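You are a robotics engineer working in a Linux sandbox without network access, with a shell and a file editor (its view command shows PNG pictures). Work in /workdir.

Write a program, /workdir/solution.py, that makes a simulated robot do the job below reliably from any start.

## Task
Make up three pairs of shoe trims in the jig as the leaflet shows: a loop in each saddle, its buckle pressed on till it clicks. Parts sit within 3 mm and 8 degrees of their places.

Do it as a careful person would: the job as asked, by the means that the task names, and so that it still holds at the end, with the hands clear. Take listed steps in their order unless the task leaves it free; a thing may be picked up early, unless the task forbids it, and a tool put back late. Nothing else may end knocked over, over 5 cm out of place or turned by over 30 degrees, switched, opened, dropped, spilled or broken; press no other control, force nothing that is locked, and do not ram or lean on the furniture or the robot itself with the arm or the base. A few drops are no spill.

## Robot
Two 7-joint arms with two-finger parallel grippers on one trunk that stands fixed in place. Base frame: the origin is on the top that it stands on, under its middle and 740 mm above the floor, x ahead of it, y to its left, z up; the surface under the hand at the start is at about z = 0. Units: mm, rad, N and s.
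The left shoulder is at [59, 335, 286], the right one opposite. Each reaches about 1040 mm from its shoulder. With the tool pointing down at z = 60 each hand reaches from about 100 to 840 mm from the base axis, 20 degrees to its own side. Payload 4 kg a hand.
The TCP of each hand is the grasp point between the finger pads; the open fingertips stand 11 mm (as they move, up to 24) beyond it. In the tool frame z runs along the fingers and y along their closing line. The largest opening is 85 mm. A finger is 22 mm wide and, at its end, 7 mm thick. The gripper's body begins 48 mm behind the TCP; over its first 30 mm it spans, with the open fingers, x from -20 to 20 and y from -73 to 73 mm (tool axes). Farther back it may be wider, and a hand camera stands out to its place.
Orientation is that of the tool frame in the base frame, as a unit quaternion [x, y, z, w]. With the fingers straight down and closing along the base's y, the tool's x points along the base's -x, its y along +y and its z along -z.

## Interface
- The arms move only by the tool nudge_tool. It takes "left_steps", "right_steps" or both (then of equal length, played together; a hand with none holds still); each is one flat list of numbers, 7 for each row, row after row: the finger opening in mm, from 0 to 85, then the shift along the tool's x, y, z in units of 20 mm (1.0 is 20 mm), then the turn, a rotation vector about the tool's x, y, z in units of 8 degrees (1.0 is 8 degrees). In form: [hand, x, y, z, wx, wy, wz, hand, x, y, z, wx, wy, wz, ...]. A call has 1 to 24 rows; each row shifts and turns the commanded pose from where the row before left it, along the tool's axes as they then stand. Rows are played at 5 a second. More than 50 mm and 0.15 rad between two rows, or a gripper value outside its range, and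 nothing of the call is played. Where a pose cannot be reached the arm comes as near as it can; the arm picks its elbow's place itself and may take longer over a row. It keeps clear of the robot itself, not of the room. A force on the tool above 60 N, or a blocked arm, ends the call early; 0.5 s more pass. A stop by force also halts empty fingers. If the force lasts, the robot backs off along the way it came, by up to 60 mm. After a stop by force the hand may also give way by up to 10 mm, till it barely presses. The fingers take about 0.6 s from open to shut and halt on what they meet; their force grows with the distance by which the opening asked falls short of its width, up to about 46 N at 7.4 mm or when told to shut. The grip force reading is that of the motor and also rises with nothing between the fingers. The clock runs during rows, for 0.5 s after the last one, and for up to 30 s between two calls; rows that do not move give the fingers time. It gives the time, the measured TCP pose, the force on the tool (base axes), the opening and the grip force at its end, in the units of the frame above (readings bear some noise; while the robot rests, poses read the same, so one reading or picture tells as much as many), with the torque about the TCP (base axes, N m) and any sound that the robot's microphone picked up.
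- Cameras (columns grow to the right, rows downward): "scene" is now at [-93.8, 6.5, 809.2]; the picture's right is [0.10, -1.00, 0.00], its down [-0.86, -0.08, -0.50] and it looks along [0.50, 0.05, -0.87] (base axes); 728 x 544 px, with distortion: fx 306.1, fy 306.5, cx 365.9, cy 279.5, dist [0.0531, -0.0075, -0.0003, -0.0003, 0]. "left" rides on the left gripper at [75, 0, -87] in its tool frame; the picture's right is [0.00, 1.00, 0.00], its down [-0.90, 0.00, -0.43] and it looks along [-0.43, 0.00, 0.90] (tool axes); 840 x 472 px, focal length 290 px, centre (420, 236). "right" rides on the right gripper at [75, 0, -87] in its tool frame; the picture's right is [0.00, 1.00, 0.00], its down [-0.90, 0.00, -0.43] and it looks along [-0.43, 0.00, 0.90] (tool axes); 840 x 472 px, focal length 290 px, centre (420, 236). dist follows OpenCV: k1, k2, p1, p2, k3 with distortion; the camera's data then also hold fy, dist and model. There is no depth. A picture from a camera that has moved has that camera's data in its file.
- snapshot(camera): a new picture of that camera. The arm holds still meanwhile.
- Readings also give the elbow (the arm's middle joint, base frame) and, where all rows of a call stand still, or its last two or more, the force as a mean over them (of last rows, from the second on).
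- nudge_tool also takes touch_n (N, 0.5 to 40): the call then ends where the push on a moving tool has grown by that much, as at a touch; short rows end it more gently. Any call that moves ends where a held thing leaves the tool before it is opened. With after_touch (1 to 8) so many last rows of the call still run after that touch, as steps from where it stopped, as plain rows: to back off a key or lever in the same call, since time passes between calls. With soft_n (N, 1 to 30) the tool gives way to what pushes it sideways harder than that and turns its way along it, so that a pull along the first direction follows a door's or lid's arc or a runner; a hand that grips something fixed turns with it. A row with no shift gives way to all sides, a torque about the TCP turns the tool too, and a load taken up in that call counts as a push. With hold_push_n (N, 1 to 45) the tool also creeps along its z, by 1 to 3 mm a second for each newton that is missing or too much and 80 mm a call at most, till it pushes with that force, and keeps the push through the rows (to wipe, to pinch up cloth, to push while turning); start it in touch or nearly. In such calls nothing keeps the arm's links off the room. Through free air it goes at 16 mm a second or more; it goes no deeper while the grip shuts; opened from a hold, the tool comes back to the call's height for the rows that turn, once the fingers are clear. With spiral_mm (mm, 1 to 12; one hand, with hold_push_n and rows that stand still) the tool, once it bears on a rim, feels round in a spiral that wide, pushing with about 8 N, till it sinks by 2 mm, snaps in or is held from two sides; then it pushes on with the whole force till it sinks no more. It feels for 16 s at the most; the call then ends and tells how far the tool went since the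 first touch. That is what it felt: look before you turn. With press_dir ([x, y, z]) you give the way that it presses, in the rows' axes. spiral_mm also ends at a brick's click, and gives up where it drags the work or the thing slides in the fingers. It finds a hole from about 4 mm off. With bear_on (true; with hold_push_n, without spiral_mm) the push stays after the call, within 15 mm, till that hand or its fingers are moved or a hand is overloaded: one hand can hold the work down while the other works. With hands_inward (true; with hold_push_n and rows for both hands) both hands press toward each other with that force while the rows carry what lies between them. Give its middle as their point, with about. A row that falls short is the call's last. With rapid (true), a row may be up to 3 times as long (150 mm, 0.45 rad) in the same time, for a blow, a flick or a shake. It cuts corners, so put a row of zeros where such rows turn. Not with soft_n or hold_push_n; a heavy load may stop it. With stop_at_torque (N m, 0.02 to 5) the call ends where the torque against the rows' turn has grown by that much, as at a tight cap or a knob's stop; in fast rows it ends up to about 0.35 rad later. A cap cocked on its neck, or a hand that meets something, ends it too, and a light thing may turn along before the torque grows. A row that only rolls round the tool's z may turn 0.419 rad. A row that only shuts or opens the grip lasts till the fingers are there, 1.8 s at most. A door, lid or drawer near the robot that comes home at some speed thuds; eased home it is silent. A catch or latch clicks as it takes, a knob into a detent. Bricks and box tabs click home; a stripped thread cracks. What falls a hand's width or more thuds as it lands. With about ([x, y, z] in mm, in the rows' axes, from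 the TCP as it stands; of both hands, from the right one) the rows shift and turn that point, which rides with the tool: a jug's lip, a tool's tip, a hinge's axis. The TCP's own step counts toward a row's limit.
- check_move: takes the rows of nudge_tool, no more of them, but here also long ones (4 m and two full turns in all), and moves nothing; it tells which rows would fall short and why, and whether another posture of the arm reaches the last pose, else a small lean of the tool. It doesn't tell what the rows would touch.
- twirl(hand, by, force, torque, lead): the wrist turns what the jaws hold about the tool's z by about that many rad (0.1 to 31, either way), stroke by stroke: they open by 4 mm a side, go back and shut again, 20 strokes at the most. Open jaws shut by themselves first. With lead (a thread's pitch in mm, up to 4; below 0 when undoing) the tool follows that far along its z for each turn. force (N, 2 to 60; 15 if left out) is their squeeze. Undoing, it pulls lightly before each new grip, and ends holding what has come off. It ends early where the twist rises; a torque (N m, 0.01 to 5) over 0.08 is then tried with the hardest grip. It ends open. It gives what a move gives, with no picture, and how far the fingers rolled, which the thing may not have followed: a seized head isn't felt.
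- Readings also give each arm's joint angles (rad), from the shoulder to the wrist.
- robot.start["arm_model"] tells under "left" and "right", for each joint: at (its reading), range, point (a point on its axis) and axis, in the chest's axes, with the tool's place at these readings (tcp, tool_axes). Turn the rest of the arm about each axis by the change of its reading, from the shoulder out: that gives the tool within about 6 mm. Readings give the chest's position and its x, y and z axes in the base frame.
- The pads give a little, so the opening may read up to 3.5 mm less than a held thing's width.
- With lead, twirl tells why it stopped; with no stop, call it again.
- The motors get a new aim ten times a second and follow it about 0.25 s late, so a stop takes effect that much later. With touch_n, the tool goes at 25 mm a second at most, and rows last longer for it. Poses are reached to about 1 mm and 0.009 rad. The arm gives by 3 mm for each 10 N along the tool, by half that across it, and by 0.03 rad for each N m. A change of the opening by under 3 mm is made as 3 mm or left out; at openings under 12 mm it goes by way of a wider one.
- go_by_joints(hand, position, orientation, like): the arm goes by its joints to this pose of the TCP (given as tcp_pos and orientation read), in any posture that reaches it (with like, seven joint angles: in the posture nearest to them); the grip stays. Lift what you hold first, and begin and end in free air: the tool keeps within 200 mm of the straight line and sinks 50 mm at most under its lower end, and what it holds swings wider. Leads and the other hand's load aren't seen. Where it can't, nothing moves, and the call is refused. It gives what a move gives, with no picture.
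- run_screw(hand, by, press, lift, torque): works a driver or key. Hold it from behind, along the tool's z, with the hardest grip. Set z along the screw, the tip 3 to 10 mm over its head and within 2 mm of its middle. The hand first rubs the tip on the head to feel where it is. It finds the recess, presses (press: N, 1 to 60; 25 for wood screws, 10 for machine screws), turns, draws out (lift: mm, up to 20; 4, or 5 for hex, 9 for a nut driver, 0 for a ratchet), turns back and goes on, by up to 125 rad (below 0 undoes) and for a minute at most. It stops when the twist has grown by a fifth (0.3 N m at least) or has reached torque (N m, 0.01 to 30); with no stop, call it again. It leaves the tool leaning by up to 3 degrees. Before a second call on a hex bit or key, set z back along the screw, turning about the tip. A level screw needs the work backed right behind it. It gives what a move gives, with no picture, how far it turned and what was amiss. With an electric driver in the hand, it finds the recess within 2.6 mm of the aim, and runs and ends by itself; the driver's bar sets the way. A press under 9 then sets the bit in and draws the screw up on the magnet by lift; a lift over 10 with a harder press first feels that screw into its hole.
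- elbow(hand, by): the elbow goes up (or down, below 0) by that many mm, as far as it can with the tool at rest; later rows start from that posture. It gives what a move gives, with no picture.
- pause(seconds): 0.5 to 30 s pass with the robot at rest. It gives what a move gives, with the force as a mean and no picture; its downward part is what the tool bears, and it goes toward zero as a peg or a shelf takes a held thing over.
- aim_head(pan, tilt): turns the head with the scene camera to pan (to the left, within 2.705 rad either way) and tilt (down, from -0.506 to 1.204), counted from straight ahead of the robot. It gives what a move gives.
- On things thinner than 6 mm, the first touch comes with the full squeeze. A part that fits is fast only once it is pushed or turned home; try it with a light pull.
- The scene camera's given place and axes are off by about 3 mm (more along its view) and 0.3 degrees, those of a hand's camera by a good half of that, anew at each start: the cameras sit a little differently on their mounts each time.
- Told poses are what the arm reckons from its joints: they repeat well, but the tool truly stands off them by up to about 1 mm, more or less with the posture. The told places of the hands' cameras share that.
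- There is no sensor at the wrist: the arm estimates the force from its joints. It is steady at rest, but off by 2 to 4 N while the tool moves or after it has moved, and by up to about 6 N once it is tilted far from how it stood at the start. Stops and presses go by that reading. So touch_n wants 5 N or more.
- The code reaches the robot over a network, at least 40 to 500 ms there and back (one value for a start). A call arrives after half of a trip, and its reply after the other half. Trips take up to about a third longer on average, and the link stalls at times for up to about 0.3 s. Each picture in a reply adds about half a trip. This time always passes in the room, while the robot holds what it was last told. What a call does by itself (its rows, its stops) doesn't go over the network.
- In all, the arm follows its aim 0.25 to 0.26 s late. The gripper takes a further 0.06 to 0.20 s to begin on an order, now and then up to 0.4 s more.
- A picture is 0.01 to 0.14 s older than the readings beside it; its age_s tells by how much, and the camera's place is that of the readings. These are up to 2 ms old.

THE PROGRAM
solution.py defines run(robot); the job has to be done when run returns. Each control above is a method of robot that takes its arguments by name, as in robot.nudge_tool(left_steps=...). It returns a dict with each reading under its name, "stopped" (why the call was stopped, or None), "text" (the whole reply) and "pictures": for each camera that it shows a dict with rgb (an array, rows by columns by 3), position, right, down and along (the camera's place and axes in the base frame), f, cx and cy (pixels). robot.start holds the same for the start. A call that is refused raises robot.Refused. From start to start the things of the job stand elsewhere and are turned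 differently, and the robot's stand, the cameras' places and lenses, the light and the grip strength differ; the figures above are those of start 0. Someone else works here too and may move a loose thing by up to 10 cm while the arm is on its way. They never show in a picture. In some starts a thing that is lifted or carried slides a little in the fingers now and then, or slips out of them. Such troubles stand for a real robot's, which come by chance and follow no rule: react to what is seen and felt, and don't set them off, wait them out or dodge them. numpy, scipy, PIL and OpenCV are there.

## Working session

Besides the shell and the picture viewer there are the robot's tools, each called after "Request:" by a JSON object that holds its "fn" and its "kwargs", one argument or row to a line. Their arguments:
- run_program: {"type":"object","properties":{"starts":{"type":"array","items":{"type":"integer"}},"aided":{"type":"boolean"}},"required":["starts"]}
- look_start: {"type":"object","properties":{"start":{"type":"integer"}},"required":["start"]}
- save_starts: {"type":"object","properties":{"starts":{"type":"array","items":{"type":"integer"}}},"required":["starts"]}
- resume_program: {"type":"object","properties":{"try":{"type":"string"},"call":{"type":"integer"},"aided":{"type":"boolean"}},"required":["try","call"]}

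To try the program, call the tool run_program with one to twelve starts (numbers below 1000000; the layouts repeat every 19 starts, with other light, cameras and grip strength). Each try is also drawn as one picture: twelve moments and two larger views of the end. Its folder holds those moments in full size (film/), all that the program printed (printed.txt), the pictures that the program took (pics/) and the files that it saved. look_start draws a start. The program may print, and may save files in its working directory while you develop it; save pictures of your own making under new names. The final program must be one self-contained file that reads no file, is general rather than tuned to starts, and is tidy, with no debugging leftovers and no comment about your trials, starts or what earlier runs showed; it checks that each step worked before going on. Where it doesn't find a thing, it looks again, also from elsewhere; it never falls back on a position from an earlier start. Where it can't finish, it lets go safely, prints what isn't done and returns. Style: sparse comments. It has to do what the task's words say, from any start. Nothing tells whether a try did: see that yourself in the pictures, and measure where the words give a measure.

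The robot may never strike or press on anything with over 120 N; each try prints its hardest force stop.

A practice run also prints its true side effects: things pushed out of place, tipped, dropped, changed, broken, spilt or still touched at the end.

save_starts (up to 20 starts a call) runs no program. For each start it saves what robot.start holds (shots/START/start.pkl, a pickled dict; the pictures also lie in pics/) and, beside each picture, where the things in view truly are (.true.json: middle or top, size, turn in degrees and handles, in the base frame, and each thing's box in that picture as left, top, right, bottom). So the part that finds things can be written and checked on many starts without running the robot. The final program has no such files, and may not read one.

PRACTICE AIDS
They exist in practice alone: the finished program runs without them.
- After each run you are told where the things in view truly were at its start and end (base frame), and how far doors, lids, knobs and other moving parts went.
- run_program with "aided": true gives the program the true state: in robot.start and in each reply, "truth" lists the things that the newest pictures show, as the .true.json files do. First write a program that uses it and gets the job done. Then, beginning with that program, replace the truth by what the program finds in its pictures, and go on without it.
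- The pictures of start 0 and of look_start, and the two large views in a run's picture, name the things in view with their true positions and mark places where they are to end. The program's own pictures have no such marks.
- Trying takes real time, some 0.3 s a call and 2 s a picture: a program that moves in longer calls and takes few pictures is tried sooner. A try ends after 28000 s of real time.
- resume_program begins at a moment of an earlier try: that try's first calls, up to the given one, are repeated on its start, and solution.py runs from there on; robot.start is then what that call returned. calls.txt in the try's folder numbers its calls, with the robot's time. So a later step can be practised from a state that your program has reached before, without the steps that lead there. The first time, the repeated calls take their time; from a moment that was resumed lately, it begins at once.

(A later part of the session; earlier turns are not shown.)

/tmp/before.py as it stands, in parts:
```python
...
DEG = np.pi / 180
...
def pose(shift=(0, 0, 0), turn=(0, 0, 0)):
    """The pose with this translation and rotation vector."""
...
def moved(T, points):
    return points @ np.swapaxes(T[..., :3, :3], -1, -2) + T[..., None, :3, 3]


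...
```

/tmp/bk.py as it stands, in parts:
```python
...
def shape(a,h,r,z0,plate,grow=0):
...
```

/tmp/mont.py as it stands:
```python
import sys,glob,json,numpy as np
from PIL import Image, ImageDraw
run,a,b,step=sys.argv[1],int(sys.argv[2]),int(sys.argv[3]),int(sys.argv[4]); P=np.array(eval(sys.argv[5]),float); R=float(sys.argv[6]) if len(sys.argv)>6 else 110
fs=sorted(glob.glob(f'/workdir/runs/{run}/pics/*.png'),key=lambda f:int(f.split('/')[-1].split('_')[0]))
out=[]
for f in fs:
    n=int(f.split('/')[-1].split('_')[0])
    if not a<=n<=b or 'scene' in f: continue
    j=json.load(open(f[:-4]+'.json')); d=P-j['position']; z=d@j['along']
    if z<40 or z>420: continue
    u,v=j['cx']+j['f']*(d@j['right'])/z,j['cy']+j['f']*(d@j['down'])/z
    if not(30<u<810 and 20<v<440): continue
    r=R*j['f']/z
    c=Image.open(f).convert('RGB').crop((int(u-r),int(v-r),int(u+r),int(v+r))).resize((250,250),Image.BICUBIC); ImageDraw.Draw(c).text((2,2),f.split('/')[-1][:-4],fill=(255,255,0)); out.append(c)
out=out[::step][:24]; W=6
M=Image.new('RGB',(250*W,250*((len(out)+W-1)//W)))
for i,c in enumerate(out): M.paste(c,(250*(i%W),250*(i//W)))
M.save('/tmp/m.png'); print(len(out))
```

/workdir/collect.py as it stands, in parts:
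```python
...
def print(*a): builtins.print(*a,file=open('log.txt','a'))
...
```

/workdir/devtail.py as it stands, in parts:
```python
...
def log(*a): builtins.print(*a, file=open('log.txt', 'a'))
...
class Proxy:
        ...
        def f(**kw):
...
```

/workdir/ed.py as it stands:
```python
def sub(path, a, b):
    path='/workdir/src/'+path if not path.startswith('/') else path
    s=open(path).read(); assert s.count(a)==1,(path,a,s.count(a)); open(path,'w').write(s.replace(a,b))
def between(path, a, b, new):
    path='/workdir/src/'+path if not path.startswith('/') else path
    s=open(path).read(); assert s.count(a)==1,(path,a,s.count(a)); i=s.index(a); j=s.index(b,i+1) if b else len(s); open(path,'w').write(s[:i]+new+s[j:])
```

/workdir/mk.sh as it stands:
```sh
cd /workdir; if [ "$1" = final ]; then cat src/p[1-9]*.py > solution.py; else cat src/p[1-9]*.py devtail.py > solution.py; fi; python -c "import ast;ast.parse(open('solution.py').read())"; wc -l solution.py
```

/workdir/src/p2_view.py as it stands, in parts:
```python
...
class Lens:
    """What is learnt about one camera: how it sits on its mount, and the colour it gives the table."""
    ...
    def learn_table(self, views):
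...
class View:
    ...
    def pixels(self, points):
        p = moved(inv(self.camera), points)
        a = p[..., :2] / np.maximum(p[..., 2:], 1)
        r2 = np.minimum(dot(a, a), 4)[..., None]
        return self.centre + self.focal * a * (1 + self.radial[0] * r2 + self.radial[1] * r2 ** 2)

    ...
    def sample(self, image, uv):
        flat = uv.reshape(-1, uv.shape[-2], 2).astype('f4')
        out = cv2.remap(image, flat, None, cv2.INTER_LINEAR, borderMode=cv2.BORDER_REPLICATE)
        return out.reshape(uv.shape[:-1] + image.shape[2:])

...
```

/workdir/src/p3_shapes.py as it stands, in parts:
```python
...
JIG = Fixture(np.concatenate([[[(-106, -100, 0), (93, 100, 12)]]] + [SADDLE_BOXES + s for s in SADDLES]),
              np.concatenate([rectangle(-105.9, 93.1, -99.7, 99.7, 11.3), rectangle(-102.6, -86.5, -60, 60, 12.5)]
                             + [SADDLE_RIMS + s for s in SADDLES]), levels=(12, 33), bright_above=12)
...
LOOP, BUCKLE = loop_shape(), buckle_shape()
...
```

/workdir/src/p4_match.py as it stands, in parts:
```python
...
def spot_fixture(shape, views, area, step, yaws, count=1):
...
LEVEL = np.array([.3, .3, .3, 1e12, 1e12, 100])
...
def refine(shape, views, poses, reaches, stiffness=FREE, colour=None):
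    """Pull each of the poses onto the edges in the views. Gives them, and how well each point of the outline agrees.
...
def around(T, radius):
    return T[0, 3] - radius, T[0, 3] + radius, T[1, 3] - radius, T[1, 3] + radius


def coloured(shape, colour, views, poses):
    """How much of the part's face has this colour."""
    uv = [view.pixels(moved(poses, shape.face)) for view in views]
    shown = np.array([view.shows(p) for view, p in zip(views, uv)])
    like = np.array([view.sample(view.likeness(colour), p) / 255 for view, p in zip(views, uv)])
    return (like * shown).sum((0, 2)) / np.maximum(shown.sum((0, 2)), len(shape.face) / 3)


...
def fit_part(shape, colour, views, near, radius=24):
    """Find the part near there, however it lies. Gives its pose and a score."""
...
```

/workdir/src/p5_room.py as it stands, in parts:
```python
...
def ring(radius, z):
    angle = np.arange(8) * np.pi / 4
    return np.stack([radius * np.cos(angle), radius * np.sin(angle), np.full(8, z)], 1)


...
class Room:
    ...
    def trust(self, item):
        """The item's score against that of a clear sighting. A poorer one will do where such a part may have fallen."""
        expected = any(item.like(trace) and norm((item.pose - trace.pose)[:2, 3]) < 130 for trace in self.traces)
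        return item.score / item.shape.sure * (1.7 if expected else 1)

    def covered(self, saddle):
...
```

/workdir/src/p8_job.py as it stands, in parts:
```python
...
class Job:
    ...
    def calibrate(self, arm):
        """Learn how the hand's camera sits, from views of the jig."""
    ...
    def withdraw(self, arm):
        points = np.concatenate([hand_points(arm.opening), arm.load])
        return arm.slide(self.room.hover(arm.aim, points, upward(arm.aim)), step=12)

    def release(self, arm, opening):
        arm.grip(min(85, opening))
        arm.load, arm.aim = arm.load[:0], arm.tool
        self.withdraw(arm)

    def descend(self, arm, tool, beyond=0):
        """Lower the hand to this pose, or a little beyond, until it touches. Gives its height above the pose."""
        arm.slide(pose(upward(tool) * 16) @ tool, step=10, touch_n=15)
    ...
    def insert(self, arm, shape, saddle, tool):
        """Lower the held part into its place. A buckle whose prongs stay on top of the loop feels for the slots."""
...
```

```bash
cd /workdir; for d in runs/042_*; do echo "$d: $(grep -c spiral $d/all.txt) spirals; h: $(grep -B1 -A0 'insert True' $d/log.txt | grep insert | tail -6 | sed 's/.*\[//; s/\].*//' | awk '{printf "%s ", $3}') pressF $(grep -c 'press False' $d/log.txt) sitsF $(grep -c 'sits False' $d/log.txt)"; done; grep -h "its limit\|passed it" runs/042_*/all.txt | cut -c1-140; ./cz 042_start203 0 99999 30 170
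```

```text
runs/042_start197: 0 spirals; h: 1.1 1.1 1.4 1.5 0.9 1.  pressF 0 sitsF 0
runs/042_start198: 0 spirals; h: 0.9 1.2 1.2 0.9 1. 0.9  pressF 0 sitsF 0
runs/042_start199: 0 spirals; h: 0.8 1.7 1.2 0.8 1.2 0.8  pressF 0 sitsF 0
runs/042_start200: 0 spirals; h: 1.1 1.1 0.9 0.4 1.2 0.9  pressF 0 sitsF 0
runs/042_start201: 0 spirals; h: 1.4 1.2 1.3 1.2 1.2 2.  pressF 0 sitsF 0
runs/042_start202: 2 spirals; h: 1.4 2.8 1.7 1.7 2.6 1.  pressF 0 sitsF 0
runs/042_start203: 0 spirals; h: 0.8 1. 1.2 1.3 1.6 1.6  pressF 0 sitsF 0
336 nudge r [306.2, -6.5, 65.7] F [0.5, 2.6, 2.4] w 24.4 0.6 24.0 {'hold_push_n': 30} snap stopped in r the force on the tool passed its lim
269 nudge r [253.4, -126.6, 44.0] F [-0.3, 0.6, 1.7] w 23.2 0.0 23.0   stopped in r the force on the tool passed its limit at 60 N (the read
S 
#46 tanL [412 -313 13] y73 t12 i:0.82 t11 e[0 -1 0]12 LEFT p:R w66/10 S A12 
#94 tanL [414 -313 13] y71 t10 i:0.78 t9 e[0 -1 1 ]12 LEFT p:R w66/10 S A12 
#141 tanL [415 -311 13 ] y71 t13 i:0.87 t13 e[1 -0 1]12 LEFT p:R w66/13 S A12 
#187 tanL [415 -313 13] y71 t14 i:0.85 t12 e[0 -0 1 ]12 p:R w66/12 laid [440 -460 6] y-30 t0 
#258 redL [253 -121 15] y83 t5 i:0.90 t6 e[0 -1 -0]6 60N F:pick1508 
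#271 redL [254 -121 15] y83 t6 i:0.89 t5 e[0 -0 -0 ]5 p:R w29/1 laid [420 20 6] y90 t0 
#341 blackL [431 230 23] y89 t167 i:False S 
#375 blackL [134 -400 6] y-172 t1 i:0.86 t0 e[-0 -1 -0]0 p:R w29/36 laid [420 -460 6] y0 t0 
#421 redL [419 20 6 ] y89 t0 i:0.94 t0 e[1 -1 0]0 p:R w29/6 insT sitsT* A6 
#452 blackB [162 -570 22] y159 t0 sitsT i:0.67 t0 e[0 -1 -0]0 p:R w29/0 insT sitsT pressT 
#491 silverB [265 -543 22] y160 t0 sitsT i:0.53 t0 e[0 -1 -0]0 p:R w29/0 insT sitsT pressT 
#530 goldB [245 -600 22] y163 t0 sitsT i:0.59 t0 e[0 -1 -0]0 p:R w29/0 insT sitsT pressT 
#569 blackB [290 -482 18] y157 t0 sitsT i:0.59 t0 e[0 -1 -0]0 p:R w29/6 insT sitsT pressT 
#611 silverB [202 -457 22] y160 t0 sitsT i:0.49 t0 e[0 -1 -0]0 p:R w29/12 laid [420 -460 4] y150 t0 
#634 silverB [420 -460 4] y150 t0 sitsT i:0.19 t0 e[1 -2 -0]0 p:R w29/6 laid [380 -580 4] y150 t0 
#663 silverB [380 -580 4] y150 t0 sitsT i:False S 
#705 silverB [235 191 23] y142 t29 sitsT i:False S 
#738 silverB [327 -367 21] y79 t149 sitsT i:False 
#746 silverB [381 -581 4] y151 t0 sitsT i:False S 
#786 silverB [391 -370 27] y92 t87 sitsT i:False 
#796 silverB [381 -581 4] y150 t0 sitsT i:0.25 t0 e[-0 -0 -0]0 p:R w29/6 laid [340 -700 4] y150 t0 
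#826 silverB [340 -700 4] y150 t0 sitsT i:0.28 t0 e[0 -1 -0]0 p:R w29/6 insT sitsT pressT 
#872 goldB [182 -513 22] y162 t0 sitsT i:0.54 t0 e[0 -1 -0]0 p:R w29/6 insT sitsT pressT sitsT* A0 
END calls 924 time 2023 real 1538 cpu 215 rss 362
```

```bash
cd /workdir; ./lg 042_start203 625 700 24 170; ls runs/042_start203/pics | grep png | sort -n | awk -F_ '$1>600 && $1<880' | wc -l; python /tmp/mont.py 042_start203 690 800 1 "[381,-581,4]" 50
```

```text
 #625 lower h -0.0 [206.5 -458.3 43. ] y-19.9 t168.0 off [-0.2 -0.2] F [0.4, 1.0, 0.7]
 #627 pick right w29 lean 12
 #628 held w28.8  [1.3 0.7 20.5] pitch -11.9 roll -0.2 | was  [0.3 -0.1 20.7] pitch -11.9 roll -0.2 err [1.8 -1.7 0.8] -0.4 tilt 1
 #632 lower h -0.7 [422.9 -460.9 26.3] y-29.6 t168.1 off [0.4 0.1] F [-0.6, 0.7, 6.2]
 #634 laid [420. -460. 4.6] y150.0 t0.0
 #634 deliver False
#634 t1399 choose silver buckle [420. -460. 4.6] y150.0 t0.0
 #638 sits True loop 4 [0.7 0.1 0.2] y-0.1 t0.0 err [1.4 -1.2 0.2] 0.1 tilt 0
 #647 inspect right 0.19 [421. -460. 4.6] y149.2 t0.0 err [1. -2. -0.4] -0.8 tilt 0
 #654 lower h -0.0 [422.9 -461.2 26.1] y-30.8 t174.0 off [0.1 -0.6] F [0.2, -0.3, -0.6]
 #656 pick right w29 lean 6
 #657 held w28.8  [-2.9 1.2 21.9] pitch -6.2 roll 0.0 | was  [-0.3 -0.5 21.6] pitch -6.2 roll 0.0 err [-0.7 -0.8 0.6] -1.5 tilt 1
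 #661 lower h 0.8 [385.2 -581.4 26.1] y-28.2 t173.8 off [-0.2 0.3] F [0.1, -0.1, 1.4]
 #663 laid [380. -580. 4.6] y150.0 t0.0
 #663 deliver False
#663 t1461 choose silver buckle [380. -580. 4.6] y150.0 t0.0
 #667 sits True loop 4 [-1.4 0. -0.3] y0.1 t0.0 err [-0.7 -1.2 -0.3] 0.4 tilt 0
 #678 inspect right False
 #678 pick None
95
24
```

View /tmp/m.png

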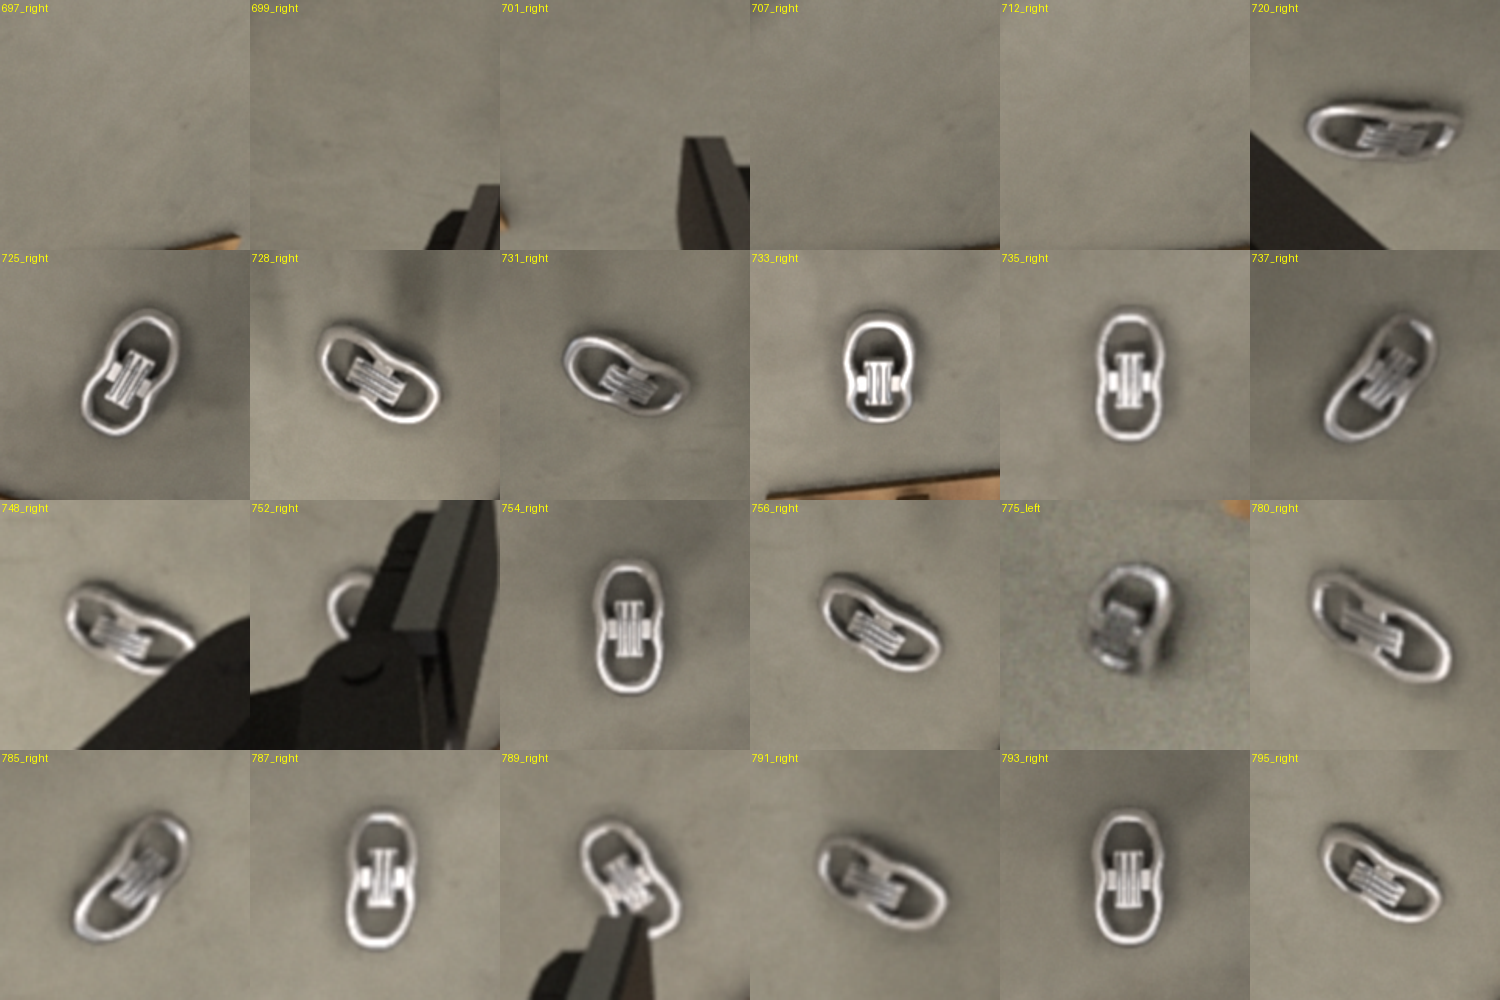

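```bash
cd /workdir; cat > /tmp/sv.py <<'E'
import sys,glob,json; sys.path.insert(0,'/workdir')
from PIL import Image
exec(''.join(open(f).read() for f in sorted(glob.glob('/workdir/src/p[1-9]*.py'))))
np.set_printoptions(precision=2,suppress=True,linewidth=200)
def load(run,name,lens,op=41):
    j=json.load(open(f'/workdir/runs/{run}/pics/{name}.json')); j['rgb']=np.array(Image.open(f'/workdir/runs/{run}/pics/{name}.png').convert('RGB')); return View(j,lens,op)
def names(run,cam): return [f.split('/')[-1][:-4] for f in sorted(glob.glob(f'/workdir/runs/{run}/pics/*_{cam}.png'),key=lambda f:int(f.split('/')[-1].split('_')[0]))]
def lens_of(run,cam,jig):
    lens=Lens(); vs=[load(run,n,lens,85) for n in names(run,cam)[1:12]]; lens.learn_table(vs)
    J,s=calibrate(lens,vs[:4],spot_fixture(JIG,vs[:4],around(pose(jig),150),1.5,np.arange(-4,5)*DEG)[0][1]); return lens,s
if __name__=='__main__':
    run='042_start203'; lens,s=lens_of(run,'right',[311,-300,0]); print(s,lens.table)
    T0=pose([381,-581,4.6],Z*150.5*DEG)
    for ns in ([725,728],[733,735,737],[754,756],[785,787,789],[791,793,795]):
        vs=[load(run,f'{n}_right',lens) for n in ns]
        T,sc=fit_part(BUCKLE,'silver',vs,T0); P,ag=refine(BUCKLE,vs,T[None],(2,),LEVEL,'silver'); P,ag0=refine(BUCKLE,vs,T[None],(2,),LEVEL,None)
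        print(ns,T[:3,3],'score %.2f agree %.2f (no colour %.2f) coloured %.2f'%(sc,ag[0],ag0[0],coloured(BUCKLE,'silver',vs,T[None])[0]))
    for n in (725,735,756,793):
        v=load(run,f'{n}_right',lens); c=v.sample(v.image,v.pixels(moved(T0[None],BUCKLE.face)))[0]; r,g,b=np.log((c+3)/lens.table).T
        print(n,'r',np.percentile(r-g,[10,50,90]),'y-.3r',np.percentile(g-b-.3*(r-g),[10,50,90]),'l',np.percentile(g,[10,50,90]))
        c=v.sample(v.image,v.pixels(moved(T0[None],ring(45,-4.6))))[0]; r,g,b=np.log((c+3)/lens.table).T; print('   table r %.3f y %.3f l %.2f'%(np.median(r-g),np.median(g-b-.3*(r-g)),np.median(g)))
E
python /tmp/sv.py
```

```text
0.7192693227080457 [144.6  136.83 121.84]
[725, 728] [ 381.29 -581.24    2.3 ] score 0.23 agree 0.25 (no colour 0.42) coloured 0.91
[733, 735, 737] [ 382.12 -581.35    6.72] score 0.30 agree 0.32 (no colour 0.43) coloured 0.85
[754, 756] [ 381.09 -581.22    4.68] score 0.27 agree 0.25 (no colour 0.34) coloured 0.98
[785, 787, 789] [ 381.44 -581.43    3.85] score 0.43 agree 0.43 (no colour 0.52) coloured 0.97
[791, 793, 795] [ 381.44 -581.22    4.61] score 0.32 agree 0.33 (no colour 0.36) coloured 0.94
725 r [-0.03 -0.02 -0.01] y-.3r [-0.09 -0.08 -0.06] l [-0.01  0.23  0.48]
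   table r -0.006 y 0.005 l -0.14
735 r [-0.03 -0.03 -0.01] y-.3r [-0.09 -0.08 -0.07] l [0.14 0.36 0.45]
   table r -0.008 y -0.002 l 0.03
756 r [-0.03 -0.02  0.  ] y-.3r [-0.09 -0.07 -0.04] l [-0.02  0.27  0.46]
   table r -0.009 y 0.005 l 0.04
793 r [-0.03 -0.02 -0.01] y-.3r [-0.1  -0.08 -0.05] l [-0.04  0.36  0.45]
   table r -0.010 y 0.003 l -0.11
```

```bash
cd /workdir; python - <<'E'
from ed import *
sub('p5_room.py','''        return item.score / item.shape.sure * (1.7 if expected else 1)
''','''        # Silver mirrors the bare table, which makes its outline faint there.
        faint = item.colour == 'silver' and item.pose[2, 3] < 9 and not any(map(item.lies_on, [self.jig, *self.rests]))
        return item.score / item.shape.sure * (1 if not expected else 2.6 if faint else 1.7)
''')
sub('p8_job.py','''                self.withdraw(arm)
                return arm, grip, width
''','''                self.withdraw(arm)
                if arm.holding:
                    return arm, grip, width
''')
E
sh mk.sh final; awk 'length>120' solution.py; cp solution.py bak/final_2.py
```

```text
1719 solution.py
```

Request:
{"fn": "run_program", "kwargs": {
  "starts": [204,205,206,207,208,222,210],
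  "aided": false
}}

```text
start 204: the program ran to its end; ended at 984 s after 522 calls; force stops 2, the hardest at 60 N; side effects: none; picture: runs/043_start204/film.png
truly, at the start (base frame, mm): slotted loop middle [245.0, 174.0, 16.0], turned 89.0 degrees; slotted loop middle [178.0, 243.0, 9.0], turned 142.0 degrees; slotted loop middle [407.0, 351.0, 6.0], turned -155.0 degrees; slotted loop middle [235.0, 363.0, 6.0], turned -130.0 degrees; slotted loop middle [191.0, 15.0, 12.0], turned -124.0 degrees; slotted loop middle [399.0, 114.0, 11.0], turned -41.0 degrees; pronged buckle middle [175.0, -269.0, 23.0], turned -25.0 degrees; pronged buckle middle [304.0, -193.0, 23.0], turned -24.0 degrees; pronged buckle middle [221.0, -158.0, 23.0], turned -23.0 degrees; pronged buckle middle [281.0, -248.0, 23.0], turned -22.0 degrees; pronged buckle middle [198.0, -214.0, 23.0], turned -21.0 degrees; pronged buckle middle [258.0, -304.0, 23.0], turned -20.0 degrees; leaflet middle [569.0, 15.0, 133.0], turned -96.0 degrees; loop rest middle [305.0, 220.0, 9.0], turned -90.0 degrees; buckle rest middle [239.0, -231.0, 9.0], turned -113.0 degrees; gauge peg middle [355.0, 416.0, 45.0], turned -90.0 degrees
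truly, at the end (base frame, mm): slotted loop middle [267.0, 64.0, 32.0], turned -180.0 degrees; slotted loop middle [356.0, 64.0, 32.0], turned -180.0 degrees; slotted loop middle [267.0, 0.0, 32.0], turned 180.0 degrees; slotted loop middle [355.0, 0.0, 32.0], turned 180.0 degrees; slotted loop middle [355.0, -64.0, 32.0], turned 180.0 degrees; slotted loop middle [267.0, -64.0, 32.0], turned 0.0 degrees; pronged buckle middle [356.0, 64.0, 38.0], turned 0.0 degrees; pronged buckle middle [267.0, 64.0, 38.0], turned 0.0 degrees; pronged buckle middle [267.0, 0.0, 38.0], turned 1.0 degrees; pronged buckle middle [355.0, 0.0, 38.0], turned 1.0 degrees; pronged buckle middle [355.0, -64.0, 38.0], turned 1.0 degrees; pronged buckle middle [267.0, -64.0, 38.0], turned 1.0 degrees; fine hole punch middle [305.0, 504.0, 34.0], turned -90.0 degrees; wide hole punch middle [355.0, 504.0, 34.0], turned -90.0 degrees; gauge peg middle [305.0, 460.0, 45.0], turned -90.0 degrees; leather swatch middle [279.0, -650.0, 19.0], turned -90.0 degrees
All six trims are made up.

start 205: the program ran to its end; ended at 865 s after 455 calls; force stops 0; side effects: none; picture: runs/043_start205/film.png
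truly, at the start (base frame, mm): slotted loop middle [432.0, 225.0, 6.0], turned -65.0 degrees; slotted loop middle [360.0, 428.0, 9.0], turned 146.0 degrees; slotted loop middle [185.0, 52.0, 12.0], turned 38.0 degrees; slotted loop middle [165.0, 185.0, 6.0], turned -17.0 degrees; slotted loop middle [423.0, 308.0, 6.0], turned 96.0 degrees; slotted loop middle [169.0, 342.0, 6.0], turned -137.0 degrees; pronged buckle middle [237.0, -202.0, 23.0], turned -4.0 degrees; pronged buckle middle [331.0, -85.0, 23.0], turned -3.0 degrees; pronged buckle middle [241.0, -82.0, 23.0], turned -2.0 degrees; pronged buckle middle [329.0, -145.0, 23.0], turned -1.0 degrees; pronged buckle middle [239.0, -142.0, 23.0], turned 0.0 degrees; pronged buckle middle [327.0, -205.0, 23.0], turned 1.0 degrees; loop rest middle [305.0, 320.0, 9.0], turned -90.0 degrees; leaflet middle [598.0, 40.0, 133.0], turned -92.0 degrees; buckle rest middle [284.0, -144.0, 9.0], turned -92.0 degrees; gauge peg middle [355.0, 516.0, 45.0], turned -90.0 degrees
truly, at the end (base frame, mm): slotted loop middle [267.0, 164.0, 32.0], turned 0.0 degrees; slotted loop middle [355.0, 164.0, 32.0], turned 0.0 degrees; slotted loop middle [355.0, 100.0, 32.0], turned 180.0 degrees; slotted loop middle [267.0, 100.0, 32.0], turned 0.0 degrees; slotted loop middle [355.0, 36.0, 32.0], turned 0.0 degrees; slotted loop middle [267.0, 36.0, 32.0], turned -180.0 degrees; pronged buckle middle [267.0, 164.0, 38.0], turned 0.0 degrees; pronged buckle middle [355.0, 164.0, 38.0], turned 0.0 degrees; pronged buckle middle [355.0, 100.0, 38.0], turned 1.0 degrees; pronged buckle middle [267.0, 100.0, 38.0], turned 0.0 degrees; pronged buckle middle [355.0, 36.0, 38.0], turned -1.0 degrees; pronged buckle middle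 [267.0, 36.0, 38.0], turned 0.0 degrees; gauge peg middle [305.0, 560.0, 45.0], turned -90.0 degrees; fine hole punch middle [305.0, 604.0, 34.0], turned -90.0 degrees; wide hole punch middle [355.0, 604.0, 34.0], turned -90.0 degrees; fine hole punch middle [355.0, 560.0, 34.0], turned -90.0 degrees
All six trims are made up.

start 206: the program ran to its end; ended at 1312 s after 732 calls; force stops 0; side effects: none; picture: runs/043_start206/film.png
truly, at the start (base frame, mm): slotted loop middle [355.0, 362.0, 6.0], turned 139.0 degrees; slotted loop middle [143.0, 393.0, 6.0], turned -14.0 degrees; slotted loop middle [127.0, 251.0, 6.0], turned 70.0 degrees; slotted loop middle [367.0, 232.0, 9.0], turned 86.0 degrees; slotted loop middle [278.0, 333.0, 15.0], turned 103.0 degrees; slotted loop middle [196.0, 268.0, 16.0], turned 114.0 degrees; pronged buckle middle [94.0, -241.0, 23.0], turned 11.0 degrees; pronged buckle middle [155.0, -104.0, 23.0], turned 12.0 degrees; pronged buckle middle [68.0, -124.0, 23.0], turned 13.0 degrees; pronged buckle middle [169.0, -162.0, 23.0], turned 14.0 degrees; pronged buckle middle [81.0, -183.0, 23.0], turned 15.0 degrees; pronged buckle middle [182.0, -221.0, 23.0], turned 16.0 degrees; leaflet middle [522.0, 20.0, 133.0], turned -84.0 degrees; gauge peg middle [305.0, 466.0, 45.0], turned -90.0 degrees; fine hole punch middle [305.0, 510.0, 34.0], turned -90.0 degrees; wide hole punch middle [255.0, 466.0, 34.0], turned -90.0 degrees
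truly, at the end (base frame, mm): slotted loop middle [305.0, 114.0, 32.0], turned 0.0 degrees; slotted loop middle [217.0, 114.0, 32.0], turned 0.0 degrees; slotted loop middle [217.0, 50.0, 32.0], turned 0.0 degrees; slotted loop middle [305.0, 50.0, 32.0], turned 0.0 degrees; slotted loop middle [305.0, -14.0, 32.0], turned 0.0 degrees; slotted loop middle [217.0, -14.0, 32.0], turned 180.0 degrees; pronged buckle middle [217.0, 114.0, 38.0], turned 0.0 degrees; pronged buckle middle [305.0, 114.0, 38.0], turned 0.0 degrees; pronged buckle middle [217.0, 50.0, 38.0], turned 0.0 degrees; pronged buckle middle [305.0, 50.0, 38.0], turned 1.0 degrees; pronged buckle middle [217.0, -14.0, 38.0], turned 1.0 degrees; pronged buckle middle [305.0, -14.0, 38.0], turned 0.0 degrees; wide hole punch middle [305.0, 554.0, 34.0], turned -90.0 degrees; fine hole punch middle [255.0, 554.0, 34.0], turned -90.0 degrees; gauge peg middle [255.0, 510.0, 45.0], turned -90.0 degrees; fine hole punch middle [305.0, 510.0, 34.0], turned -90.0 degrees
All six trims are made up.

start 207: the program ran to its end; ended at 962 s after 508 calls; force stops 1, the hardest at 60 N; side effects: none; picture: runs/043_start207/film.png
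truly, at the start (base frame, mm): slotted loop middle [168.0, 172.0, 6.0], turned 79.0 degrees; slotted loop middle [307.0, 240.0, 18.0], turned -23.0 degrees; slotted loop middle [365.0, 337.0, 9.0], turned -116.0 degrees; slotted loop middle [415.0, -14.0, 13.0], turned 89.0 degrees; slotted loop middle [449.0, 289.0, 6.0], turned 1.0 degrees; slotted loop middle [220.0, 290.0, 15.0], turned 68.0 degrees; pronged buckle middle [178.0, -250.0, 23.0], turned -26.0 degrees; pronged buckle middle [309.0, -176.0, 23.0], turned -25.0 degrees; pronged buckle middle [226.0, -140.0, 23.0], turned -24.0 degrees; pronged buckle middle [285.0, -231.0, 23.0], turned -23.0 degrees; pronged buckle middle [202.0, -195.0, 23.0], turned -22.0 degrees; pronged buckle middle [261.0, -286.0, 23.0], turned -21.0 degrees; leaflet middle [579.0, -88.0, 133.0], turned -97.0 degrees; buckle rest middle [244.0, -213.0, 9.0], turned -114.0 degrees; loop rest middle [305.0, 223.0, 9.0], turned -90.0 degrees; leather swatch middle [357.0, -650.0, 19.0], turned -90.0 degrees
truly, at the end (base frame, mm): slotted loop middle [267.0, 64.0, 32.0], turned -180.0 degrees; slotted loop middle [355.0, 64.0, 32.0], turned 0.0 degrees; slotted loop middle [355.0, 0.0, 32.0], turned -180.0 degrees; slotted loop middle [267.0, 0.0, 32.0], turned 0.0 degrees; slotted loop middle [267.0, -64.0, 32.0], turned 0.0 degrees; slotted loop middle [355.0, -64.0, 32.0], turned -180.0 degrees; pronged buckle middle [267.0, 64.0, 38.0], turned 0.0 degrees; pronged buckle middle [356.0, 64.0, 38.0], turned 0.0 degrees; pronged buckle middle [355.0, 0.0, 38.0], turned 0.0 degrees; pronged buckle middle [267.0, 0.0, 38.0], turned -1.0 degrees; pronged buckle middle [355.0, -64.0, 38.0], turned 1.0 degrees; pronged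 buckle middle [267.0, -64.0, 38.0], turned 0.0 degrees; fine hole punch middle [305.0, 504.0, 34.0], turned -90.0 degrees; wide hole punch middle [355.0, 504.0, 34.0], turned -90.0 degrees; gauge peg middle [305.0, 460.0, 45.0], turned -90.0 degrees; leather swatch middle [279.0, -650.0, 19.0], turned -90.0 degrees
All six trims are made up.

start 208: the program ran to its end; ended at 839 s after 478 calls; force stops 0; side effects: none; picture: runs/043_start208/film.png
truly, at the start (base frame, mm): slotted loop middle [341.0, 292.0, 24.0], turned 151.0 degrees; slotted loop middle [167.0, 394.0, 6.0], turned -42.0 degrees; slotted loop middle [427.0, 322.0, 6.0], turned 98.0 degrees; slotted loop middle [376.0, 212.0, 13.0], turned -3.0 degrees; slotted loop middle [250.0, 477.0, 6.0], turned -78.0 degrees; slotted loop middle [347.0, -10.0, 12.0], turned 158.0 degrees; pronged buckle middle [207.0, -225.0, 23.0], turned 9.0 degrees; pronged buckle middle [274.0, -90.0, 23.0], turned 10.0 degrees; pronged buckle middle [185.0, -107.0, 23.0], turned 11.0 degrees; pronged buckle middle [285.0, -149.0, 23.0], turned 12.0 degrees; pronged buckle middle [196.0, -166.0, 23.0], turned 13.0 degrees; pronged buckle middle [296.0, -208.0, 23.0], turned 14.0 degrees; leaflet middle [580.0, 127.0, 133.0], turned -86.0 degrees; loop rest middle [305.0, 320.0, 9.0], turned -90.0 degrees; buckle rest middle [240.0, -157.0, 9.0], turned -79.0 degrees; gauge peg middle [355.0, 516.0, 45.0], turned -90.0 degrees
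truly, at the end (base frame, mm): slotted loop middle [355.0, 164.0, 32.0], turned 0.0 degrees; slotted loop middle [267.0, 164.0, 32.0], turned 0.0 degrees; slotted loop middle [355.0, 100.0, 32.0], turned 0.0 degrees; slotted loop middle [267.0, 100.0, 32.0], turned 0.0 degrees; slotted loop middle [267.0, 36.0, 32.0], turned 180.0 degrees; slotted loop middle [355.0, 36.0, 32.0], turned -180.0 degrees; pronged buckle middle [267.0, 164.0, 38.0], turned 0.0 degrees; pronged buckle middle [355.0, 164.0, 38.0], turned 0.0 degrees; pronged buckle middle [355.0, 100.0, 38.0], turned 1.0 degrees; pronged buckle middle [267.0, 100.0, 38.0], turned -1.0 degrees; pronged buckle middle [267.0, 36.0, 38.0], turned 1.0 degrees; pronged buckle middle [355.0, 36.0, 38.0], turned 0.0 degrees; gauge peg middle [305.0, 560.0, 45.0], turned -90.0 degrees; fine hole punch middle [305.0, 604.0, 34.0], turned -90.0 degrees; wide hole punch middle [355.0, 604.0, 34.0], turned -90.0 degrees; fine hole punch middle [355.0, 560.0, 34.0], turned -90.0 degrees
All six trims are made up.

start 222: the program ran to its end; ended at 930 s after 549 calls; force stops 1, the hardest at 60 N; side effects: none; picture: runs/043_start222/film.png
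truly, at the start (base frame, mm): slotted loop middle [413.0, -313.0, 13.0], turned -107.0 degrees; slotted loop middle [395.0, -124.0, 6.0], turned 108.0 degrees; slotted loop middle [134.0, -398.0, 6.0], turned 7.0 degrees; slotted loop middle [319.0, -190.0, 13.0], turned -1.0 degrees; slotted loop middle [144.0, -114.0, 6.0], turned -124.0 degrees; slotted loop middle [254.0, -120.0, 16.0], turned 83.0 degrees; pronged buckle middle [161.0, -568.0, 23.0], turned -22.0 degrees; pronged buckle middle [287.0, -486.0, 23.0], turned -21.0 degrees; pronged buckle middle [202.0, -455.0, 23.0], turned -20.0 degrees; pronged buckle middle [266.0, -543.0, 23.0], turned -19.0 degrees; pronged buckle middle [181.0, -512.0, 23.0], turned -18.0 degrees; pronged buckle middle [245.0, -599.0, 23.0], turned -17.0 degrees; leaflet middle [575.0, -254.0, 133.0], turned -86.0 degrees; gauge peg middle [355.0, 116.0, 45.0], turned -90.0 degrees; fine hole punch middle [355.0, 160.0, 34.0], turned -90.0 degrees; wide hole punch middle [305.0, 116.0, 34.0], turned -90.0 degrees
truly, at the end (base frame, mm): slotted loop middle [267.0, -236.0, 32.0], turned -180.0 degrees; slotted loop middle [355.0, -236.0, 32.0], turned 0.0 degrees; slotted loop middle [267.0, -300.0, 32.0], turned 0.0 degrees; slotted loop middle [355.0, -300.0, 32.0], turned 0.0 degrees; slotted loop middle [267.0, -364.0, 32.0], turned -180.0 degrees; slotted loop middle [355.0, -364.0, 32.0], turned -180.0 degrees; pronged buckle middle [355.0, -236.0, 38.0], turned 0.0 degrees; pronged buckle middle [267.0, -236.0, 38.0], turned 0.0 degrees; pronged buckle middle [267.0, -300.0, 38.0], turned -1.0 degrees; pronged buckle middle [355.0, -300.0, 38.0], turned 0.0 degrees; pronged buckle middle [267.0, -364.0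, 38.0], turned 0.0 degrees; pronged buckle middle [355.0, -364.0, 38.0], turned 0.0 degrees; buckle rest middle [224.0, -527.0, 9.0], turned -110.0 degrees; leaflet middle [609.0, 390.0, 133.0], turned -90.0 degrees
All six trims are made up.

start 210: the program ran to its end; ended at 1031 s after 524 calls; force stops 0; side effects: none; picture: runs/043_start210/film.png
truly, at the start (base frame, mm): slotted loop middle [167.0, 132.0, 6.0], turned 88.0 degrees; slotted loop middle [208.0, 238.0, 9.0], turned 158.0 degrees; slotted loop middle [353.0, 213.0, 12.0], turned 179.0 degrees; slotted loop middle [168.0, 397.0, 6.0], turned -167.0 degrees; slotted loop middle [443.0, 381.0, 6.0], turned -35.0 degrees; slotted loop middle [206.0, 37.0, 18.0], turned -92.0 degrees; pronged buckle middle [157.0, -175.0, 23.0], turned -3.0 degrees; pronged buckle middle [249.0, -57.0, 23.0], turned -2.0 degrees; pronged buckle middle [160.0, -55.0, 23.0], turned -1.0 degrees; pronged buckle middle [248.0, -116.0, 23.0], turned 0.0 degrees; pronged buckle middle [158.0, -115.0, 23.0], turned 1.0 degrees; pronged buckle middle [247.0, -176.0, 23.0], turned 2.0 degrees; leaflet middle [529.0, 34.0, 133.0], turned -91.0 degrees; gauge peg middle [355.0, 516.0, 45.0], turned -90.0 degrees; wide hole punch middle [305.0, 516.0, 34.0], turned -90.0 degrees; loop rest middle [305.0, 320.0, 9.0], turned -90.0 degrees
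truly, at the end (base frame, mm): slotted loop middle [267.0, 164.0, 32.0], turned 0.0 degrees; slotted loop middle [355.0, 164.0, 32.0], turned 180.0 degrees; slotted loop middle [267.0, 100.0, 32.0], turned -180.0 degrees; slotted loop middle [355.0, 100.0, 32.0], turned 0.0 degrees; slotted loop middle [355.0, 36.0, 32.0], turned 0.0 degrees; slotted loop middle [267.0, 36.0, 32.0], turned 0.0 degrees; pronged buckle middle [267.0, 164.0, 38.0], turned 0.0 degrees; pronged buckle middle [355.0, 164.0, 38.0], turned 0.0 degrees; pronged buckle middle [355.0, 100.0, 38.0], turned 0.0 degrees; pronged buckle middle [267.0, 100.0, 38.0], turned 0.0 degrees; pronged buckle middle [355.0, 36.0, 38.0], turned 1.0 degrees; pronged buckle middle [267.0, 36.0, 38.0], turned 0.0 degrees; gauge peg middle [305.0, 560.0, 45.0], turned -90.0 degrees; fine hole punch middle [305.0, 604.0, 34.0], turned -90.0 degrees; wide hole punch middle [355.0, 604.0, 34.0], turned -90.0 degrees; fine hole punch middle [355.0, 560.0, 34.0], turned -90.0 degrees
All six trims are made up.
```

```bash
cd /workdir && cmp solution.py bak/final_2.py && echo same && wc -l solution.py && ls runs | tail -5 && ls runs/043* | head -30
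```

```text
same
1719 solution.py
043_start206
043_start207
043_start208
043_start210
043_start222
runs/043_start204:
calls.txt
film
film.png
pics
printed.txt
solution.py

runs/043_start205:
calls.txt
film
film.png
pics
printed.txt
solution.py

runs/043_start206:
calls.txt
film
film.png
pics
printed.txt
solution.py

runs/043_start207:
calls.txt
film
film.png
pics
printed.txt
```

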